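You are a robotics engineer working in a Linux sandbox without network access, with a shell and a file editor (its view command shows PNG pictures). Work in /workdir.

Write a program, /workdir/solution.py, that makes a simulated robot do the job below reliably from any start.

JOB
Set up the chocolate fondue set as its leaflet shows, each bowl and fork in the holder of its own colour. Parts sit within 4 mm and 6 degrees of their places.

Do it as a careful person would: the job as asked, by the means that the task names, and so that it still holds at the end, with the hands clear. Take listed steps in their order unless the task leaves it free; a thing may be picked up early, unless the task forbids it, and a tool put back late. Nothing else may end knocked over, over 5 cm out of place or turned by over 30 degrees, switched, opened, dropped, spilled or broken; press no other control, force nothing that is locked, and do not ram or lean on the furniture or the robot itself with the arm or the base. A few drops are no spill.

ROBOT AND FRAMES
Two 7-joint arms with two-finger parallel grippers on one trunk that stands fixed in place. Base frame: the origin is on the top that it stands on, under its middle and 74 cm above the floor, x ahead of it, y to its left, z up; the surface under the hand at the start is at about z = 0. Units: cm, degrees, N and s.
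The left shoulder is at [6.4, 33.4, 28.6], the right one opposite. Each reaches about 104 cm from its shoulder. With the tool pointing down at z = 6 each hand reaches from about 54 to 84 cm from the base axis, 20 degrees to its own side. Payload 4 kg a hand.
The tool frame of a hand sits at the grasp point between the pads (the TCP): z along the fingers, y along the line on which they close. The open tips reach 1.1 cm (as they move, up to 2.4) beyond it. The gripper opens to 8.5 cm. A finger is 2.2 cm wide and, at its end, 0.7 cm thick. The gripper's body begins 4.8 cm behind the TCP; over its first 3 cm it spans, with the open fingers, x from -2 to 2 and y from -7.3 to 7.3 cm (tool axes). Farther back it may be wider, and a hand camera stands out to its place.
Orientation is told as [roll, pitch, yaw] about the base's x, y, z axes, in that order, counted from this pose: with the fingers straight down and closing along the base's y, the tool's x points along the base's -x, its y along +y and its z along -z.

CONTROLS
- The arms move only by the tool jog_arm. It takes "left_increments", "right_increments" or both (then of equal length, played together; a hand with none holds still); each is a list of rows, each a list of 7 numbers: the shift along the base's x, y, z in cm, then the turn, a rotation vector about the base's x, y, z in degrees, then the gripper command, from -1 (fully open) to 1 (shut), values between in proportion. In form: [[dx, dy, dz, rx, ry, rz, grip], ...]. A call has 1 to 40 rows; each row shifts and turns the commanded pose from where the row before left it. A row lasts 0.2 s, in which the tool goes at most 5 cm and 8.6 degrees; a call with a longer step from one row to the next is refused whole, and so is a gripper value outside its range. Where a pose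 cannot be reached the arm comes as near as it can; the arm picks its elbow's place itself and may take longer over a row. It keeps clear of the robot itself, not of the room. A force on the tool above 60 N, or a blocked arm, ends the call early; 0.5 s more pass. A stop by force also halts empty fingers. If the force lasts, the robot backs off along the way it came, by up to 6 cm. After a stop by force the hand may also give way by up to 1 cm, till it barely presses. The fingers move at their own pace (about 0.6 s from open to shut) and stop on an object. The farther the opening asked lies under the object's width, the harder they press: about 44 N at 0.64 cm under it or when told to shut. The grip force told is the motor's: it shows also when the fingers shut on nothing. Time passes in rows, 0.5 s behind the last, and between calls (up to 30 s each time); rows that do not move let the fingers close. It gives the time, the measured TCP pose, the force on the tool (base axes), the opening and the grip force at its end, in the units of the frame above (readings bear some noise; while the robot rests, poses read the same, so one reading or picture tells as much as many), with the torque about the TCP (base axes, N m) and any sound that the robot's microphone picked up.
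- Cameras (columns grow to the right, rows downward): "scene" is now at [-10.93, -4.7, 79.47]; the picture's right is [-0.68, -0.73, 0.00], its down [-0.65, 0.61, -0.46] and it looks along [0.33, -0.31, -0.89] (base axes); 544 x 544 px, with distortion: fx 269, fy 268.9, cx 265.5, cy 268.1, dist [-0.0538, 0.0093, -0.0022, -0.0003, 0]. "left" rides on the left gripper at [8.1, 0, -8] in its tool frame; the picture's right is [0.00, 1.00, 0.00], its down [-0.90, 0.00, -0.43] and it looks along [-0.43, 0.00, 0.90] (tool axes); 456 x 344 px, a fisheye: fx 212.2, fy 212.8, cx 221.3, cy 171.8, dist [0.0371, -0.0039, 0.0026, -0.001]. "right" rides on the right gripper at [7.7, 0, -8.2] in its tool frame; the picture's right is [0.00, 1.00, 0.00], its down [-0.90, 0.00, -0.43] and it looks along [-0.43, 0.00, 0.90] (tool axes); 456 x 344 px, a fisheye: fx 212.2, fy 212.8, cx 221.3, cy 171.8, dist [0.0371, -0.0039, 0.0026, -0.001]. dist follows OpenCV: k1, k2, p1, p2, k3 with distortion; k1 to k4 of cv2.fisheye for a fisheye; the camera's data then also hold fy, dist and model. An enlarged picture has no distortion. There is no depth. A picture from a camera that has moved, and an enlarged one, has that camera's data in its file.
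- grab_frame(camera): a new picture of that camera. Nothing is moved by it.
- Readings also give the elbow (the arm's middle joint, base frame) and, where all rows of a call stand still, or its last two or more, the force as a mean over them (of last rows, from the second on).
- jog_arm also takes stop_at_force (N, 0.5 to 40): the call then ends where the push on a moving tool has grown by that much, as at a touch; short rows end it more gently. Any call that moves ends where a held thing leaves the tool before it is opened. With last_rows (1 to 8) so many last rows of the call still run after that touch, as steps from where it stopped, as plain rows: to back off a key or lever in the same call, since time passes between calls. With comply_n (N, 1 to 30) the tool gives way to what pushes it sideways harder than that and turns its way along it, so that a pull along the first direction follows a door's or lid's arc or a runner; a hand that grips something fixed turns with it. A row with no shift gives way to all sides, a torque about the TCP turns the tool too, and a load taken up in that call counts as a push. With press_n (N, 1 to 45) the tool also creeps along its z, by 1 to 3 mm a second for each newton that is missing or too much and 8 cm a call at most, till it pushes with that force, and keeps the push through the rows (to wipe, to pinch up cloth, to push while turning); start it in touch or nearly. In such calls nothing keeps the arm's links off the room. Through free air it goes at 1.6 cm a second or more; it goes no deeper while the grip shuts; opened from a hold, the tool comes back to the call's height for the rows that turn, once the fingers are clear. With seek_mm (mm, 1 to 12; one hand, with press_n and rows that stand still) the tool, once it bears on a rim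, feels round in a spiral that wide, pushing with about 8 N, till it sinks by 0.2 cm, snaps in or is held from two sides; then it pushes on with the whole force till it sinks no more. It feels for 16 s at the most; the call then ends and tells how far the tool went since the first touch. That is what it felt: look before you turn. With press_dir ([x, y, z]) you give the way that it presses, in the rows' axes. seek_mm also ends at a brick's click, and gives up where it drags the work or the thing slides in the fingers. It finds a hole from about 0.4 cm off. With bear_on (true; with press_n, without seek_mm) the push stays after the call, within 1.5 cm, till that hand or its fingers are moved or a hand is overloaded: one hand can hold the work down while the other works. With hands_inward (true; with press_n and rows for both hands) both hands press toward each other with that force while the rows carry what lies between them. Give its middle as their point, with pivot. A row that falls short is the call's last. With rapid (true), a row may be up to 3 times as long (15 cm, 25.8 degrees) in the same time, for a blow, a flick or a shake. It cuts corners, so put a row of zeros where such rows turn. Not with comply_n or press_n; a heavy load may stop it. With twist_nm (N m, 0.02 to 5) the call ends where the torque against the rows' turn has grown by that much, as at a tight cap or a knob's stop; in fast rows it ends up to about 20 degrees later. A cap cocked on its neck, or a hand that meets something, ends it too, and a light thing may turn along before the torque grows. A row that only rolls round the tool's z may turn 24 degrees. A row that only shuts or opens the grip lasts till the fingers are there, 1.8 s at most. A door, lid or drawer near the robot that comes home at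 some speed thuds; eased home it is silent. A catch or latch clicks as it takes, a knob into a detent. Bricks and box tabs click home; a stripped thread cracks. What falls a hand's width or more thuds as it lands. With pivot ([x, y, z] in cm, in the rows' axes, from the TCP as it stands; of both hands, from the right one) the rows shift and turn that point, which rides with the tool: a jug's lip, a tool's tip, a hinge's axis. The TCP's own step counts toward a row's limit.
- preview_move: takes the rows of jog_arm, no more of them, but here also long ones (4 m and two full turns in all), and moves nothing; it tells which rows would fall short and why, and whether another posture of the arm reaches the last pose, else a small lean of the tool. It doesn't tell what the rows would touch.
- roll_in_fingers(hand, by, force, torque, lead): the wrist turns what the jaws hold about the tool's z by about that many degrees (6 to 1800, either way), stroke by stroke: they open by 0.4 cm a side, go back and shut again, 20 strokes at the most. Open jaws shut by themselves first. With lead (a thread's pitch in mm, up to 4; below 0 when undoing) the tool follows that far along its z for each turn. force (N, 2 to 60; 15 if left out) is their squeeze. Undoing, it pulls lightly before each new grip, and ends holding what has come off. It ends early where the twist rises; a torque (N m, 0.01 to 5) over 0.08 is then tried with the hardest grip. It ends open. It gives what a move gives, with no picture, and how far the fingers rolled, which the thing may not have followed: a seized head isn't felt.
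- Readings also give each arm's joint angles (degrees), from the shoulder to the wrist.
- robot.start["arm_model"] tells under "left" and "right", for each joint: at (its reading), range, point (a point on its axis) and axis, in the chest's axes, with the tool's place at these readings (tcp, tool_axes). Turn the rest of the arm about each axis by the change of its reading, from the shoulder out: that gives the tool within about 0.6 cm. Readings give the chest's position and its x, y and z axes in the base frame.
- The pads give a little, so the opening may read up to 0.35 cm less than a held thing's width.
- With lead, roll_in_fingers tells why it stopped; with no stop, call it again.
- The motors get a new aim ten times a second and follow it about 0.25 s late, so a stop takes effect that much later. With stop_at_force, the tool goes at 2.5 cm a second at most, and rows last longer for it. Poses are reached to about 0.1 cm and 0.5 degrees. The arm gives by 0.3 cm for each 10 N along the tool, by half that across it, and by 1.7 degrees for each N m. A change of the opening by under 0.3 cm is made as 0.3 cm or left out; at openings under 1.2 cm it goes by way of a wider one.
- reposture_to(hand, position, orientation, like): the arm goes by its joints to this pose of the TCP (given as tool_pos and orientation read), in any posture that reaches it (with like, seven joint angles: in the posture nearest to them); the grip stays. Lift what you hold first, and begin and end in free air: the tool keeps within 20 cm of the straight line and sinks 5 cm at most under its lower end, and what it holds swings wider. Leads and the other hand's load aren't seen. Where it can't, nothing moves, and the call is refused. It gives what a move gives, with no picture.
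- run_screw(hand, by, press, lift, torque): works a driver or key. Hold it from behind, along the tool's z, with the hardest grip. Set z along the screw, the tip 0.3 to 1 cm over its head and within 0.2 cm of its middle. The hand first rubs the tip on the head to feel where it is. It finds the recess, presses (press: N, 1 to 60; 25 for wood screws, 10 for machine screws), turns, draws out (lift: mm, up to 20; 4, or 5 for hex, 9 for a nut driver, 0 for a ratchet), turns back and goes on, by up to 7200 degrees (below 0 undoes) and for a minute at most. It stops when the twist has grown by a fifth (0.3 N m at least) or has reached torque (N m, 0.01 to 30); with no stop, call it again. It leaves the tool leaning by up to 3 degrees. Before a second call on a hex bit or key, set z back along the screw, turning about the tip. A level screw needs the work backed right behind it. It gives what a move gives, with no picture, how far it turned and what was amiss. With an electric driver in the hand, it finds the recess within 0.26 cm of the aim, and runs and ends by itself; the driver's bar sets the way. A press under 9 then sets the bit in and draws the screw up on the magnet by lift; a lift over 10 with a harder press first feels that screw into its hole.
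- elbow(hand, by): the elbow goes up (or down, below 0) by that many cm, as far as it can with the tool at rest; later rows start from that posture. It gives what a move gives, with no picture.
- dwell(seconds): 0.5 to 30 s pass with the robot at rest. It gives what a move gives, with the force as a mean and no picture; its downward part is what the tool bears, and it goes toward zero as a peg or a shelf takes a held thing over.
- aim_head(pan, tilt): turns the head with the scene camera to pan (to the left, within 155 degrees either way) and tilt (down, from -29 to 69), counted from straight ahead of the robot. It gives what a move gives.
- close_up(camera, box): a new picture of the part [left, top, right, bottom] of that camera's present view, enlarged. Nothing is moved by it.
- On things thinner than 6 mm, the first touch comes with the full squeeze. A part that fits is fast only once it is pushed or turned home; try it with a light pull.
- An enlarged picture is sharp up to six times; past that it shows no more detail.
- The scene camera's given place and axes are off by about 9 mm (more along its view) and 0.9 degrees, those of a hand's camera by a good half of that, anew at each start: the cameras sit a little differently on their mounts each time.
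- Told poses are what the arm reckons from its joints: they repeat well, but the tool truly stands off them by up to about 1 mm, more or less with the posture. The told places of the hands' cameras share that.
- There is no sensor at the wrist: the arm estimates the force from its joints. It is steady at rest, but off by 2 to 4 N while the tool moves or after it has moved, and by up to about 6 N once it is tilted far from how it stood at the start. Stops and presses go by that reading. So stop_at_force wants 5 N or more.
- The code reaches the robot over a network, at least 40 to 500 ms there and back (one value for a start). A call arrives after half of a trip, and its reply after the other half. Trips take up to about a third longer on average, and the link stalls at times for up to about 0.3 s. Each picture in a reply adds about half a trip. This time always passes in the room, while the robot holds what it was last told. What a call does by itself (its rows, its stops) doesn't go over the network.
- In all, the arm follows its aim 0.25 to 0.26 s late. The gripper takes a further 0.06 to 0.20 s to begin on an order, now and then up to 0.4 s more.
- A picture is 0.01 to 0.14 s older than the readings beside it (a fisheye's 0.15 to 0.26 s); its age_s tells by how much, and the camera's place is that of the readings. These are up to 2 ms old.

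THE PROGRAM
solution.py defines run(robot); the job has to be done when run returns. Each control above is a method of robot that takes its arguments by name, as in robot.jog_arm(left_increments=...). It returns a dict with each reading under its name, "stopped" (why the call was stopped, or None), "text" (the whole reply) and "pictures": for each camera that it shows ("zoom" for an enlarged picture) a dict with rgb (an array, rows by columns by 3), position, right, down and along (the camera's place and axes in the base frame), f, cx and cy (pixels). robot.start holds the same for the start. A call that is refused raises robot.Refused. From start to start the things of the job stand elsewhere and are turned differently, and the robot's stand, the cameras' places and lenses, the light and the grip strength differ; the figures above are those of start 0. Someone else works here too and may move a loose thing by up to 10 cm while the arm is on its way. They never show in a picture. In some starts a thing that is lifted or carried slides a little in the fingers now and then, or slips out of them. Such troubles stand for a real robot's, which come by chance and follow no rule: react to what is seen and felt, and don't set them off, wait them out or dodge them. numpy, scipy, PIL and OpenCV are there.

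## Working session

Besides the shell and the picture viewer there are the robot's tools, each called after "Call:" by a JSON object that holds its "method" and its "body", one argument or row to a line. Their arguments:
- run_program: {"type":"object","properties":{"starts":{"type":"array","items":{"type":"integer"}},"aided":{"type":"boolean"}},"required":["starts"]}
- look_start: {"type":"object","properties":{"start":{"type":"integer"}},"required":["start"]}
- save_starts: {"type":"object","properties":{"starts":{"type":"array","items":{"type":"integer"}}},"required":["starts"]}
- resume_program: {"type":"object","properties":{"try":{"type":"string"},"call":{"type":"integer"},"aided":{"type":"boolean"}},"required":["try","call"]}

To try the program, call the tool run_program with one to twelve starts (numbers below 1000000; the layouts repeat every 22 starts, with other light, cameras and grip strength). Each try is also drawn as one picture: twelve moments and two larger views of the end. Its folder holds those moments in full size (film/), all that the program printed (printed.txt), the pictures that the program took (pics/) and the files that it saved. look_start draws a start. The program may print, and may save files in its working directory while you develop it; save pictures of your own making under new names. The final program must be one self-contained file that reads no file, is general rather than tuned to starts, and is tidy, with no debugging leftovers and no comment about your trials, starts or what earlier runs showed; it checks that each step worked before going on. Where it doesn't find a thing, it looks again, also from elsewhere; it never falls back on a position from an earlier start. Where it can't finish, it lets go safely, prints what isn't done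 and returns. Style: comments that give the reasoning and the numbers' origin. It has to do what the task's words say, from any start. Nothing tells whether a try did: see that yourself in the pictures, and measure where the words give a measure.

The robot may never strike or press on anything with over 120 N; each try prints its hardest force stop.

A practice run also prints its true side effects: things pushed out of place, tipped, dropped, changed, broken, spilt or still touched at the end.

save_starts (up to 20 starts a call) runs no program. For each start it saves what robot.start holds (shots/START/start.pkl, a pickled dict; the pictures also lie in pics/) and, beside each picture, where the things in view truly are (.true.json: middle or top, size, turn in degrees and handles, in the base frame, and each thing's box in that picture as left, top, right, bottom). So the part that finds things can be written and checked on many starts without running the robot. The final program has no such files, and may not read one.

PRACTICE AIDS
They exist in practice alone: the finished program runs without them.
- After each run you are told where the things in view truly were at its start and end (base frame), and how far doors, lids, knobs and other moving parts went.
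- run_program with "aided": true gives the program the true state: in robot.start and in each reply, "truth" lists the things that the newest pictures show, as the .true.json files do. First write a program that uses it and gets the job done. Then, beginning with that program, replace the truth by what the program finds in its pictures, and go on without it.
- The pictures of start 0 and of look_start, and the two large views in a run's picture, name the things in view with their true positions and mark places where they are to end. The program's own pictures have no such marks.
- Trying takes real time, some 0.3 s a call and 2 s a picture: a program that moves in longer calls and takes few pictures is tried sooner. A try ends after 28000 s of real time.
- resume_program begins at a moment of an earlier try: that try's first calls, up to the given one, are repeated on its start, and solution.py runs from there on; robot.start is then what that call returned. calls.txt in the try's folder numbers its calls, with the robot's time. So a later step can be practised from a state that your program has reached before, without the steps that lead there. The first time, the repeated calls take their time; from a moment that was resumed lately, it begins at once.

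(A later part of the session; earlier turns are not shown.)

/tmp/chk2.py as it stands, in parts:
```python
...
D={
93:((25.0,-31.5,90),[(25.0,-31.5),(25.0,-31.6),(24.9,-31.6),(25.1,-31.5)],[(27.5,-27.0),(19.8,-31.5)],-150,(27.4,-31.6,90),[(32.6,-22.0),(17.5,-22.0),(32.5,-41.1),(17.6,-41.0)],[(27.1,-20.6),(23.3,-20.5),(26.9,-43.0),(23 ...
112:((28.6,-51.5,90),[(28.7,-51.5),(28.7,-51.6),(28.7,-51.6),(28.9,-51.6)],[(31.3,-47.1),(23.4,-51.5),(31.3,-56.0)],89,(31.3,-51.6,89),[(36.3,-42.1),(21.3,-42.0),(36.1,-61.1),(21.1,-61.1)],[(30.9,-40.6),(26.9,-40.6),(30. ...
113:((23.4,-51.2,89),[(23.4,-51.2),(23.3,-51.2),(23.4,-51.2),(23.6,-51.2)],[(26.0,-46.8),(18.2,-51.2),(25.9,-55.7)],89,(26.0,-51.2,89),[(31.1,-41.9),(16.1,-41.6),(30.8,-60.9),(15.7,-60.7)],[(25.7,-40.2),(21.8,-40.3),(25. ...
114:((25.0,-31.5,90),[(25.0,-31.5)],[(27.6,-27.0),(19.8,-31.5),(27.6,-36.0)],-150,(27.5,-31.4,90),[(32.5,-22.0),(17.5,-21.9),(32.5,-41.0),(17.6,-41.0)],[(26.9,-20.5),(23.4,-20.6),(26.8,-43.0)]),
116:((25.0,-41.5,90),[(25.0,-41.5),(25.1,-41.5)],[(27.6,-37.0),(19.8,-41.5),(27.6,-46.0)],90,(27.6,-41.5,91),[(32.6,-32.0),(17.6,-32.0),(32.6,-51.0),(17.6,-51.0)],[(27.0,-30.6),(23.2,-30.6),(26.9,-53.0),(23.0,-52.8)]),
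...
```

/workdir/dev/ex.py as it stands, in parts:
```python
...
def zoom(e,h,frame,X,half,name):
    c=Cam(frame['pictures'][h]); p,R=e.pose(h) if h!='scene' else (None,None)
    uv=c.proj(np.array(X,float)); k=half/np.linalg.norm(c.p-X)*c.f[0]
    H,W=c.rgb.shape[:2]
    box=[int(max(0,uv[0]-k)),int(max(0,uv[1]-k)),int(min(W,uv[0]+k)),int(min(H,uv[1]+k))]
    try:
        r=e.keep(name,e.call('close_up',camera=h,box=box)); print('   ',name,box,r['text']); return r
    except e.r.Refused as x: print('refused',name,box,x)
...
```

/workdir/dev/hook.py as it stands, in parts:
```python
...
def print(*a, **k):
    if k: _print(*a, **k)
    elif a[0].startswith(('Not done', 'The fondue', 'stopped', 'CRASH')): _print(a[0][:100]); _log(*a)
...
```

View /workdir/runs/043_start93/film.png

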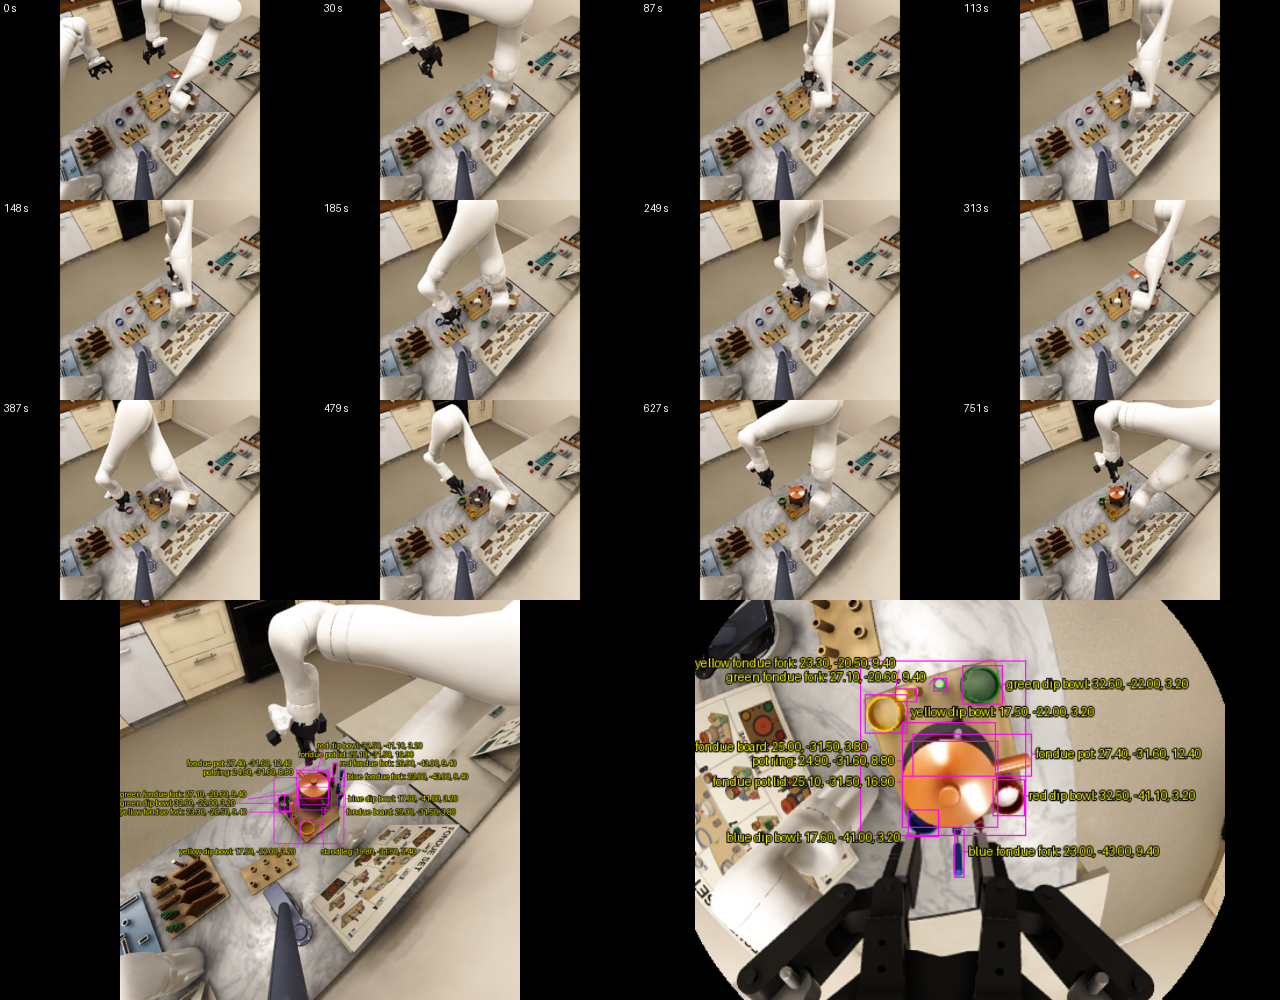

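```bash
cd /workdir; cat > /tmp/chk3.py <<'E'
exec(open('/tmp/chk2.py').read().split('for s,(b')[0])
from scipy.optimize import least_squares
so=5.2*np.array([[np.cos(t),np.sin(t)] for t in np.radians([60,180,300])])
BO=np.array([(7.5,9.5),(-7.5,9.5),(7.5,-9.5),(-7.5,-9.5)]); FO=np.array([(1.9,11.2),(-1.9,11.2),(1.9,-11.2),(-1.9,-11.2)])
for s,(b,c,legs,ry,pot,bowls,forks) in D.items():
    def L(p,q):
        a=np.radians(q[2]-90); return (np.array(p)-q[:2])@np.array([[np.cos(a),-np.sin(a)],[np.sin(a),np.cos(a)]])
    def res(q):
        l=L(legs,q); return np.r_[(L(bowls,q)-BO).ravel(),np.ravel([v-so[np.linalg.norm(so-v,axis=1).argmin()] for v in l])]
    b=np.array(b,float); q=least_squares(res,b,bounds=(b-(.05,.05,.5),b+(.05,.05,.5))).x
    print(s,np.round(q,2),'centred %.2f pot %.2f bowls %.2f'%(np.linalg.norm(L(c,q),axis=1).max(),np.linalg.norm(L(pot[:2],q)-(2.5,0)),np.linalg.norm(L(bowls,q)-BO,axis=1).max()),np.round(np.linalg.norm(L(forks,q)-FO[:len(forks)],axis=1),2))
E
python3 /tmp/chk3.py
python3 - <<'E'
import cv2,glob,numpy as np
S=[112,113,114,116,117,120,121,122,128,129]
ims=[]
for s in S:
    fs=sorted(glob.glob(f'/workdir/runs/043_start{s}/pics/*zoom.png'))
    for f in (fs[-3],fs[-1]):
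        im=cv2.resize(cv2.imread(f),(360,360),interpolation=cv2.INTER_AREA); cv2.putText(im,str(s),(5,24),0,.8,(0,255,255),2); ims.append(im)
cv2.imwrite('/tmp/ends.png',np.vstack([np.hstack(ims[i:i+4]) for i in range(0,20,4)]))
E
for s in 112 116 129; do echo == $s; grep -n -i "stop\|left the" runs/043_start$s/calls.txt | head; done; sed -n 103,164p src/h_job.py
```

```text
93 [ 25.02 -31.52  89.97] centred 0.14 pot 0.14 bowls 0.09 [0.33 0.26 0.28 0.3 ]
112 [ 28.65 -51.55  89.59] centred 0.25 pot 0.15 bowls 0.11 [0.36 0.27 0.34]
113 [ 23.4  -51.25  89.05] centred 0.21 pot 0.14 bowls 0.09 [0.24 0.3  0.29]
114 [ 25.01 -31.49  90.02] centred 0.02 pot 0.09 bowls 0.09 [0.22 0.43 0.34]
116 [ 25.05 -41.5   90.  ] centred 0.05 pot 0.05 bowls 0.05 [0.3  0.3  0.3  0.18]
117 [ 24.99 -46.51  89.82] centred 0.16 pot 0.17 bowls 0.12 [0.29 0.3  0.38]
120 [ 25.33 -40.7   91.5 ] centred 0.16 pot 0.04 bowls 0.03 [0.25 0.25 0.28]
121 [ 28.35 -40.34   9.57] centred 0.15 pot 0.21 bowls 0.09 [0.34 0.29 0.39]
122 [ 25.03 -41.53  89.84] centred 0.10 pot 0.10 bowls 0.09 [0.3  0.23 0.28]
128 [ 25.01 -31.53  89.92] centred 0.09 pot 0.07 bowls 0.08 [0.32 0.32 0.29]
129 [ 24.35 -34.55  85.6 ] centred 0.07 pot 0.07 bowls 0.07 [0.29 0.32 0.34 0.34]
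== 112
== 116
== 129
    def holding(self):
        return self.load and self.arm.width > self.grip.width / 2

    def come_before(self, part, grip):
        """Bring the fingers before the part and measure it; returns the view and the grip's tool pose."""
        self.arm.opening, off = grip.opening, 0.5 * UP + (STAND_OFF - 0.5) * grip.way
        self.travel((part.pose @ grip.tool).shifted(off))
        views = self.arm.look(part.bounds(1.5))
        if self.measure(part, views, part.play) < part.play.proof:
            raise Setback('it is not where it was')
        self.way_out = (part.pose @ grip.tool).shifted(off)
        self.arm.move(self.way_out)
        return views, part.pose @ grip.tool

    def drag_out(self, part):
        """Wedged between the fingertips, a rod follows them rather than what it lies on."""
        _, grip, shift = self.best_drag(part)
        if grip:
            _, tool = self.come_before(part, grip)
            self.arm.feel(tool.shifted(-part.radius * UP), pace=0.5)
            self.way_out = None
            self.arm.wipe(shift)
            part.pose = part.pose.shifted(shift)

    def take(self, part):
        arm, (cost, grip) = self.arm, self.best_grip(part, part.pose)
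        is_lying_rod = part.is_rod and is_lying(part.pose)
        if is_lying_rod and part.shape is LEG:    # both its ends are alike
            flipped = part.pose @ Pose(2 * LEG.solids[0].pose.p, turn(x=180))
            cost, grip, part.pose = cheapest((cost, grip, part.pose), (*self.best_grip(part, flipped), flipped))
        if not grip:
            if is_lying_rod:
                self.drag_out(part)
            raise Setback('there is no room to take it')
        part.tried.append(part.pose @ grip.tool)
        views, tool = self.come_before(part, grip)
        # A lying rod leaves 0.6 cm under its axis, so the tips feel for what it lies on.
        deeper = 0.3 * is_lying_rod
        if not arm.feel(tool.shifted(0.5 * UP), tool.shifted(-deeper * UP), pace=0.5):
            if arm.tool.p[2] - tool.p[2] > deeper:
                raise Setback('the fingers met something')
            arm.move(arm.tool.shifted(0.15 * UP))
        # Someone may have moved it meanwhile, so the last look has to show it by itself, if it can.
        views += arm.look(part.bounds(1.0))
        settled = part.play._replace(search=(0,) * 6)
        is_gone = self.hidden_share(part, part.pose, tool) < 0.7 and self.measure(part, views[1:], settled) < SEEN
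        if is_gone or self.measure(part, views, settled) < part.play.proof:
            raise Setback('it is not where it was')
        arm.set_opening(0)
        if not max(grip.width - 0.5, grip.width / 2) < arm.width < grip.width + 0.6:
            raise Setback('the fingers did not close on it')
        # Closing centres the part and lays its axis along the pads.
        seen = views[1].tool.inverse() @ part.pose
        self.held = Pose(seen.p, swing(seen.axis, seen.axis * (1, 0, 1)) @ seen.R)
        self.held.p[1] = grip.tool.inverse().p[1]
        # A standing part is lifted 2 cm more than a socket or tube is deep.
        far = part.depth + 1.5 if part.is_untouched else STAND_OFF
        self.load, self.grip, self.way_out, part.slot, part.play = part, grip, None, None, FALLEN
        arm.move(arm.aim.shifted(0.5 * UP), arm.aim.shifted(0.5 * UP + far * grip.way), pace=1.0)

    # ---- setting it in
```

View /tmp/ends.png

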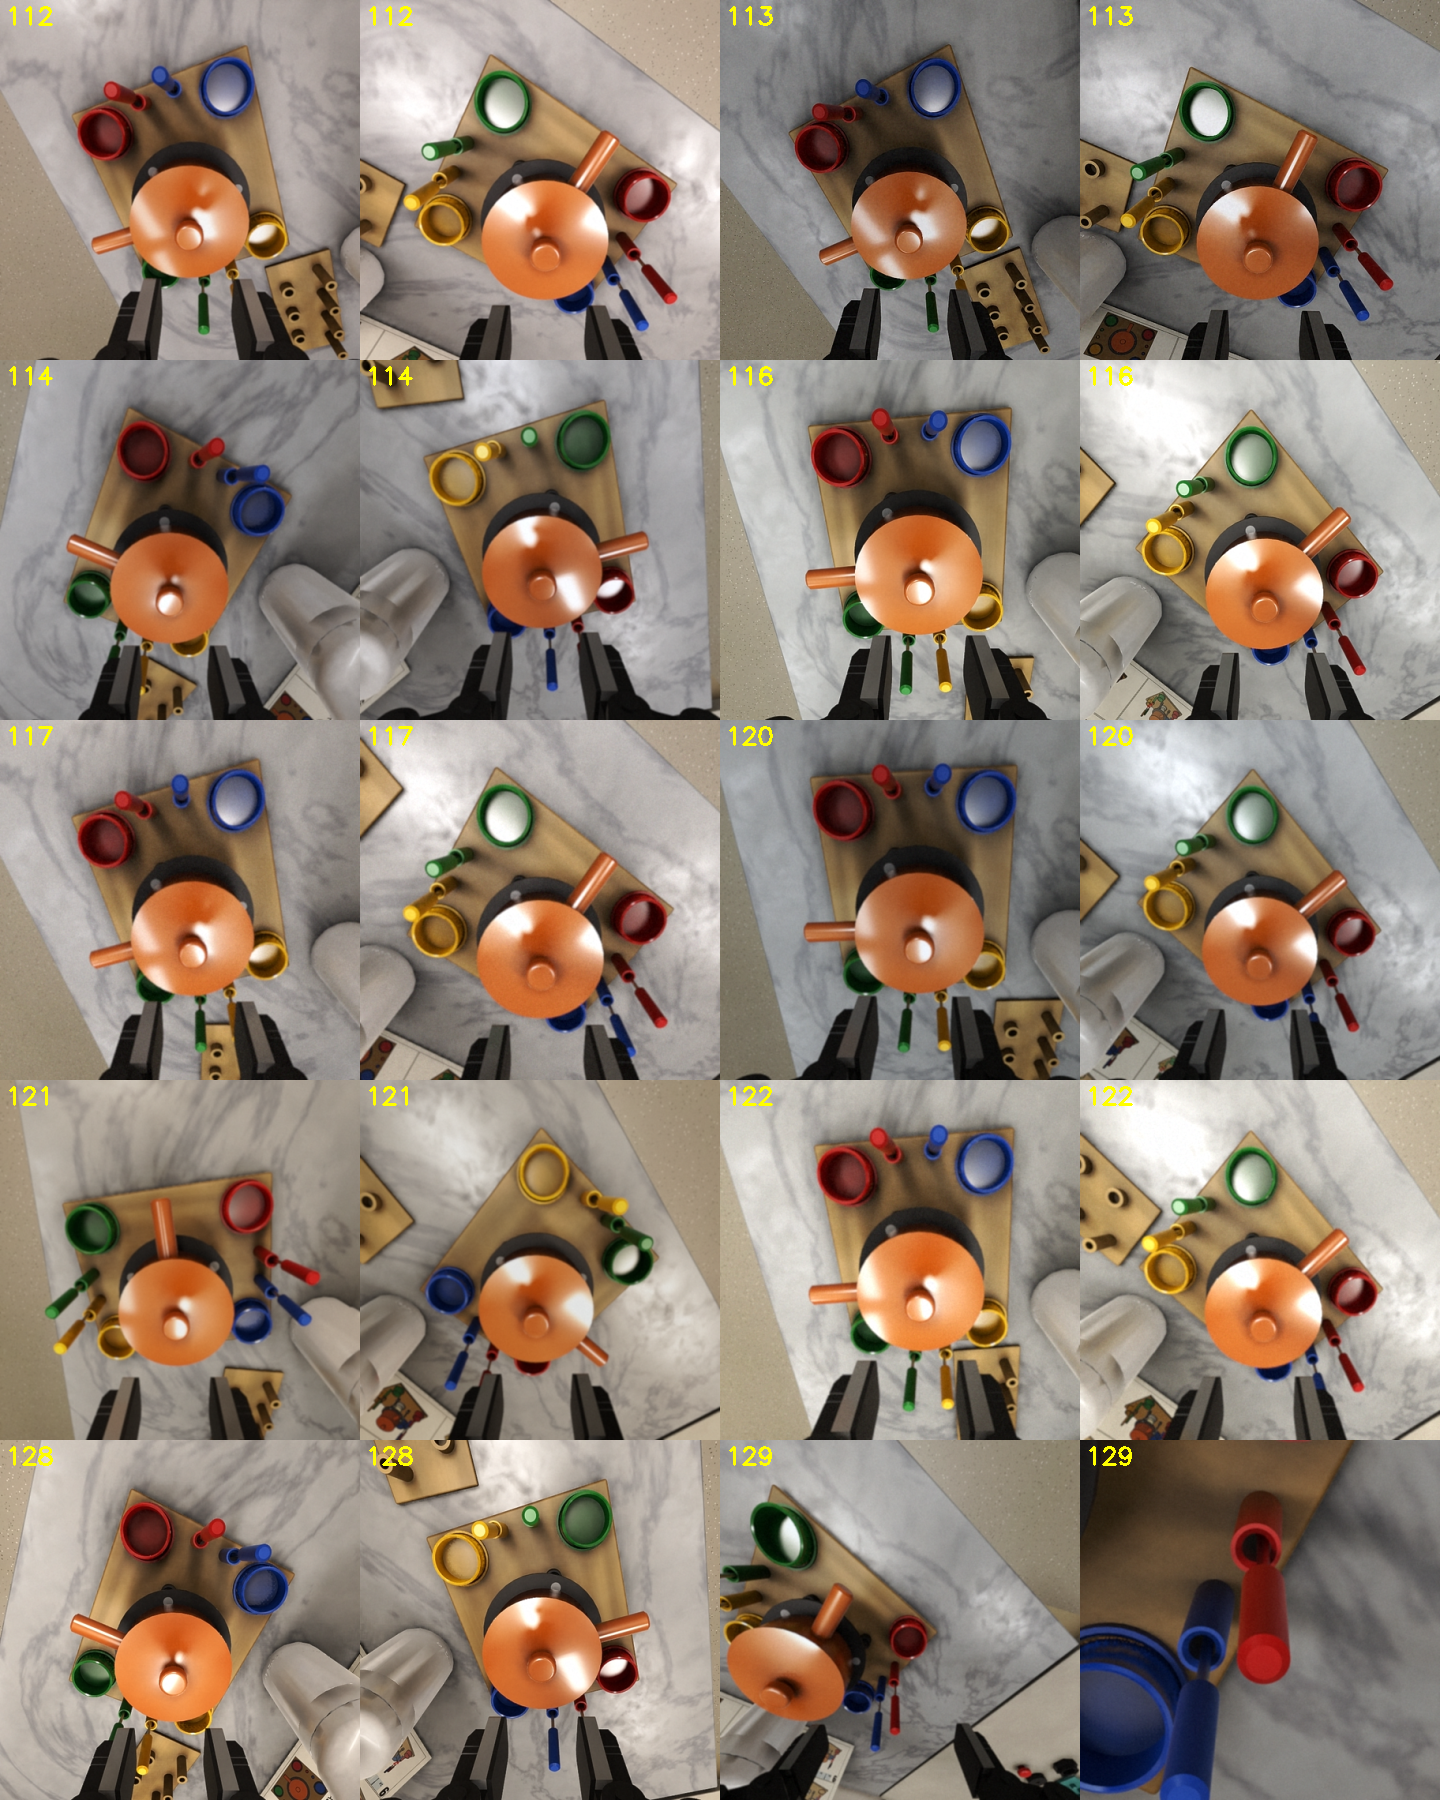

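```bash
cd /workdir; python3 - <<'E'
import cv2,glob,numpy as np,os
def row(s,idx):
    fs=sorted(glob.glob(f'/workdir/runs/043_start{s}/pics/*zoom.png')); out=[]
    for i in idx:
        im=cv2.resize(cv2.imread(fs[i]),(160,160),interpolation=cv2.INTER_AREA); cv2.putText(im,f'{s}:{i}',(3,14),0,.5,(0,255,255),1); out.append(im)
    return np.hstack(out)
rows=[row(112,range(8,18)),row(116,range(8,18))]+[row(129,range(a,a+10)) for a in (40,50,60)]+[row(122,range(8,18)),row(93,range(14,24))]
cv2.imwrite('/tmp/ev.png',np.vstack(rows))
E
```

```text
(no output)
```

View /tmp/ev.png

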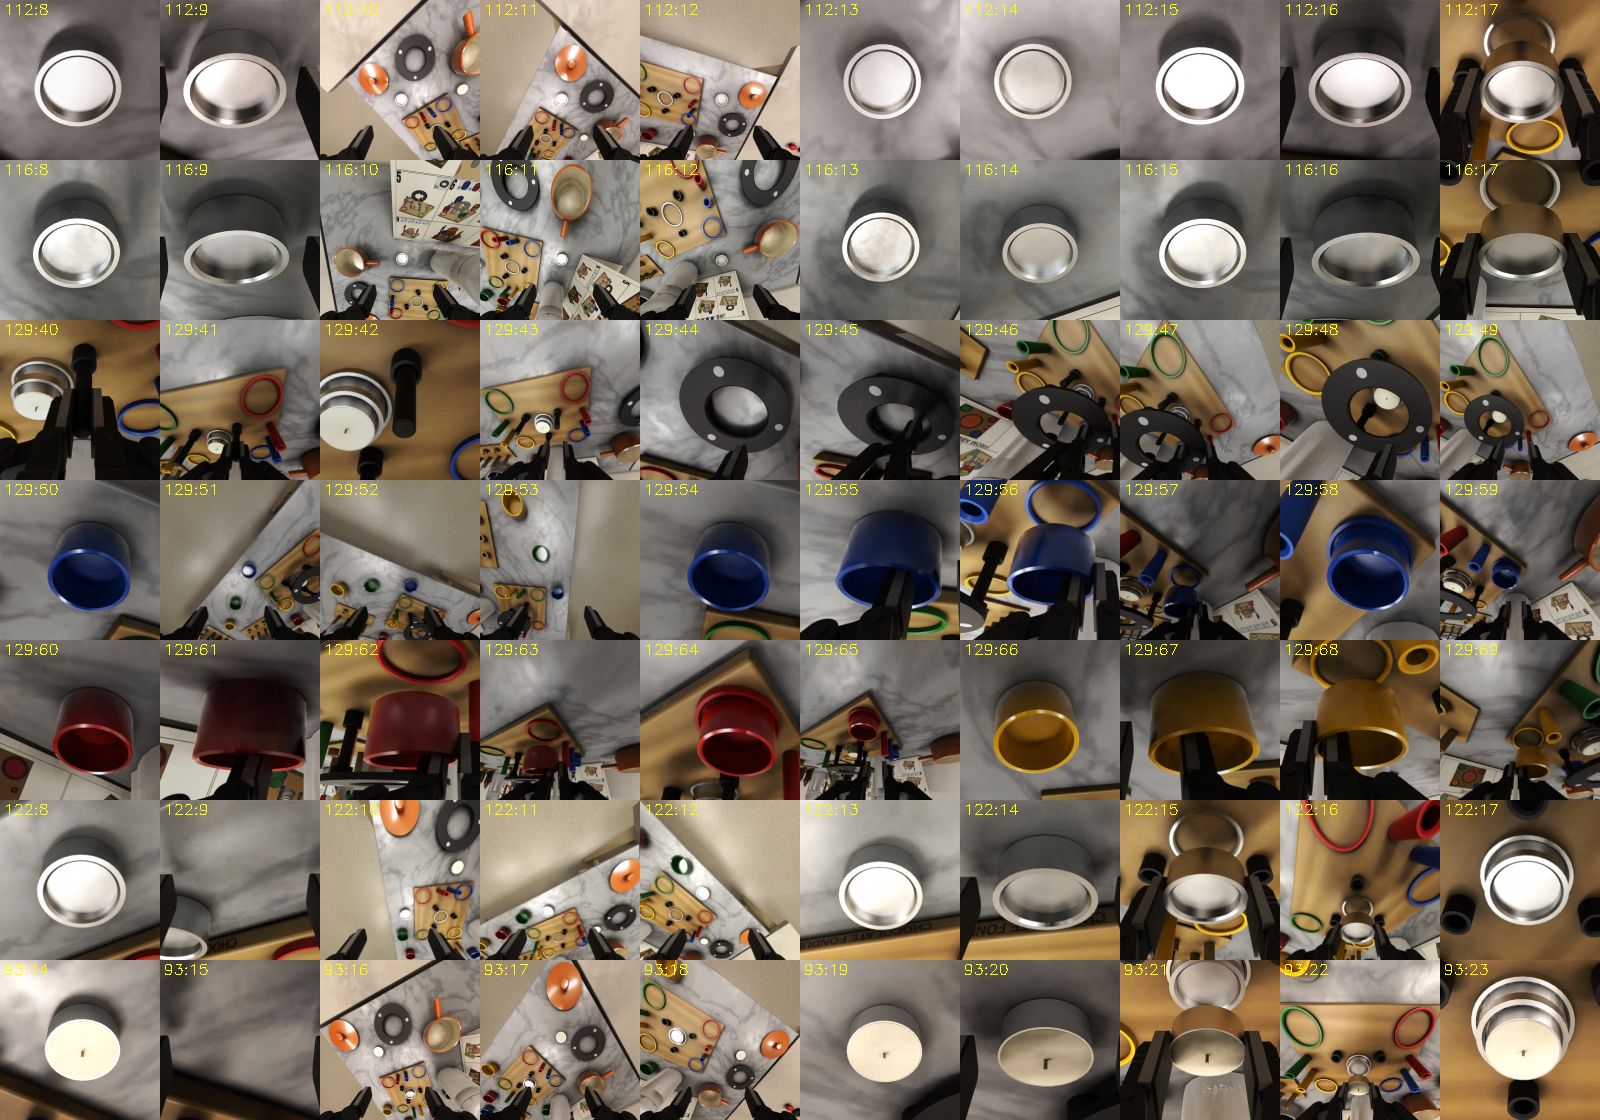

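```bash
cd /workdir; python3 -m pyflakes solution.py 2>&1 | head; grep -n -i "open(\|pickle\|truth\|imwrite\|json\|start [0-9]\|trial\|debug\|TODO" solution.py; sed -n 1,30p solution.py; awk 'length>120' solution.py | wc -l; cmp solution.py runs/043_start93/solution.py && echo "file = the one tried"
```

```text
python3.13: No module named pyflakes
"""Set up the chocolate fondue set in the order of its leaflet, with the right arm and its camera.

The leaflet: burner cup, tea light, three legs, pot ring with its dots up, four bowls, pot with its
handle to the board's front edge, lid, four forks.

Every thing of the set is described by its circles and rods. That one description serves to find
the thing in pictures, to measure it on the table and in the hand, and to keep the hand clear of it.
Each part is measured before it is taken, in the fingers over its holder, and after it is let go.
A step that fails its check raises a Setback; the part is then looked for and taken anew.

Units are cm, degrees and N. Sizes are those of the set and of the gripper.
"""
from collections import namedtuple
from contextlib import suppress
from copy import copy
from functools import lru_cache
from itertools import compress, product

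import cv2
import numpy as np
from scipy.spatial.transform import Rotation

# ---------------------------------------------------------------------------------------- geometry

UP = np.array([0.0, 0.0, 1.0])


def turn(x=0.0, y=0.0, z=0.0):
    """The matrix of a rotation vector in degrees."""
    return cv2.Rodrigues(np.radians([x, y, z]))[0]
0
file = the one tried
```

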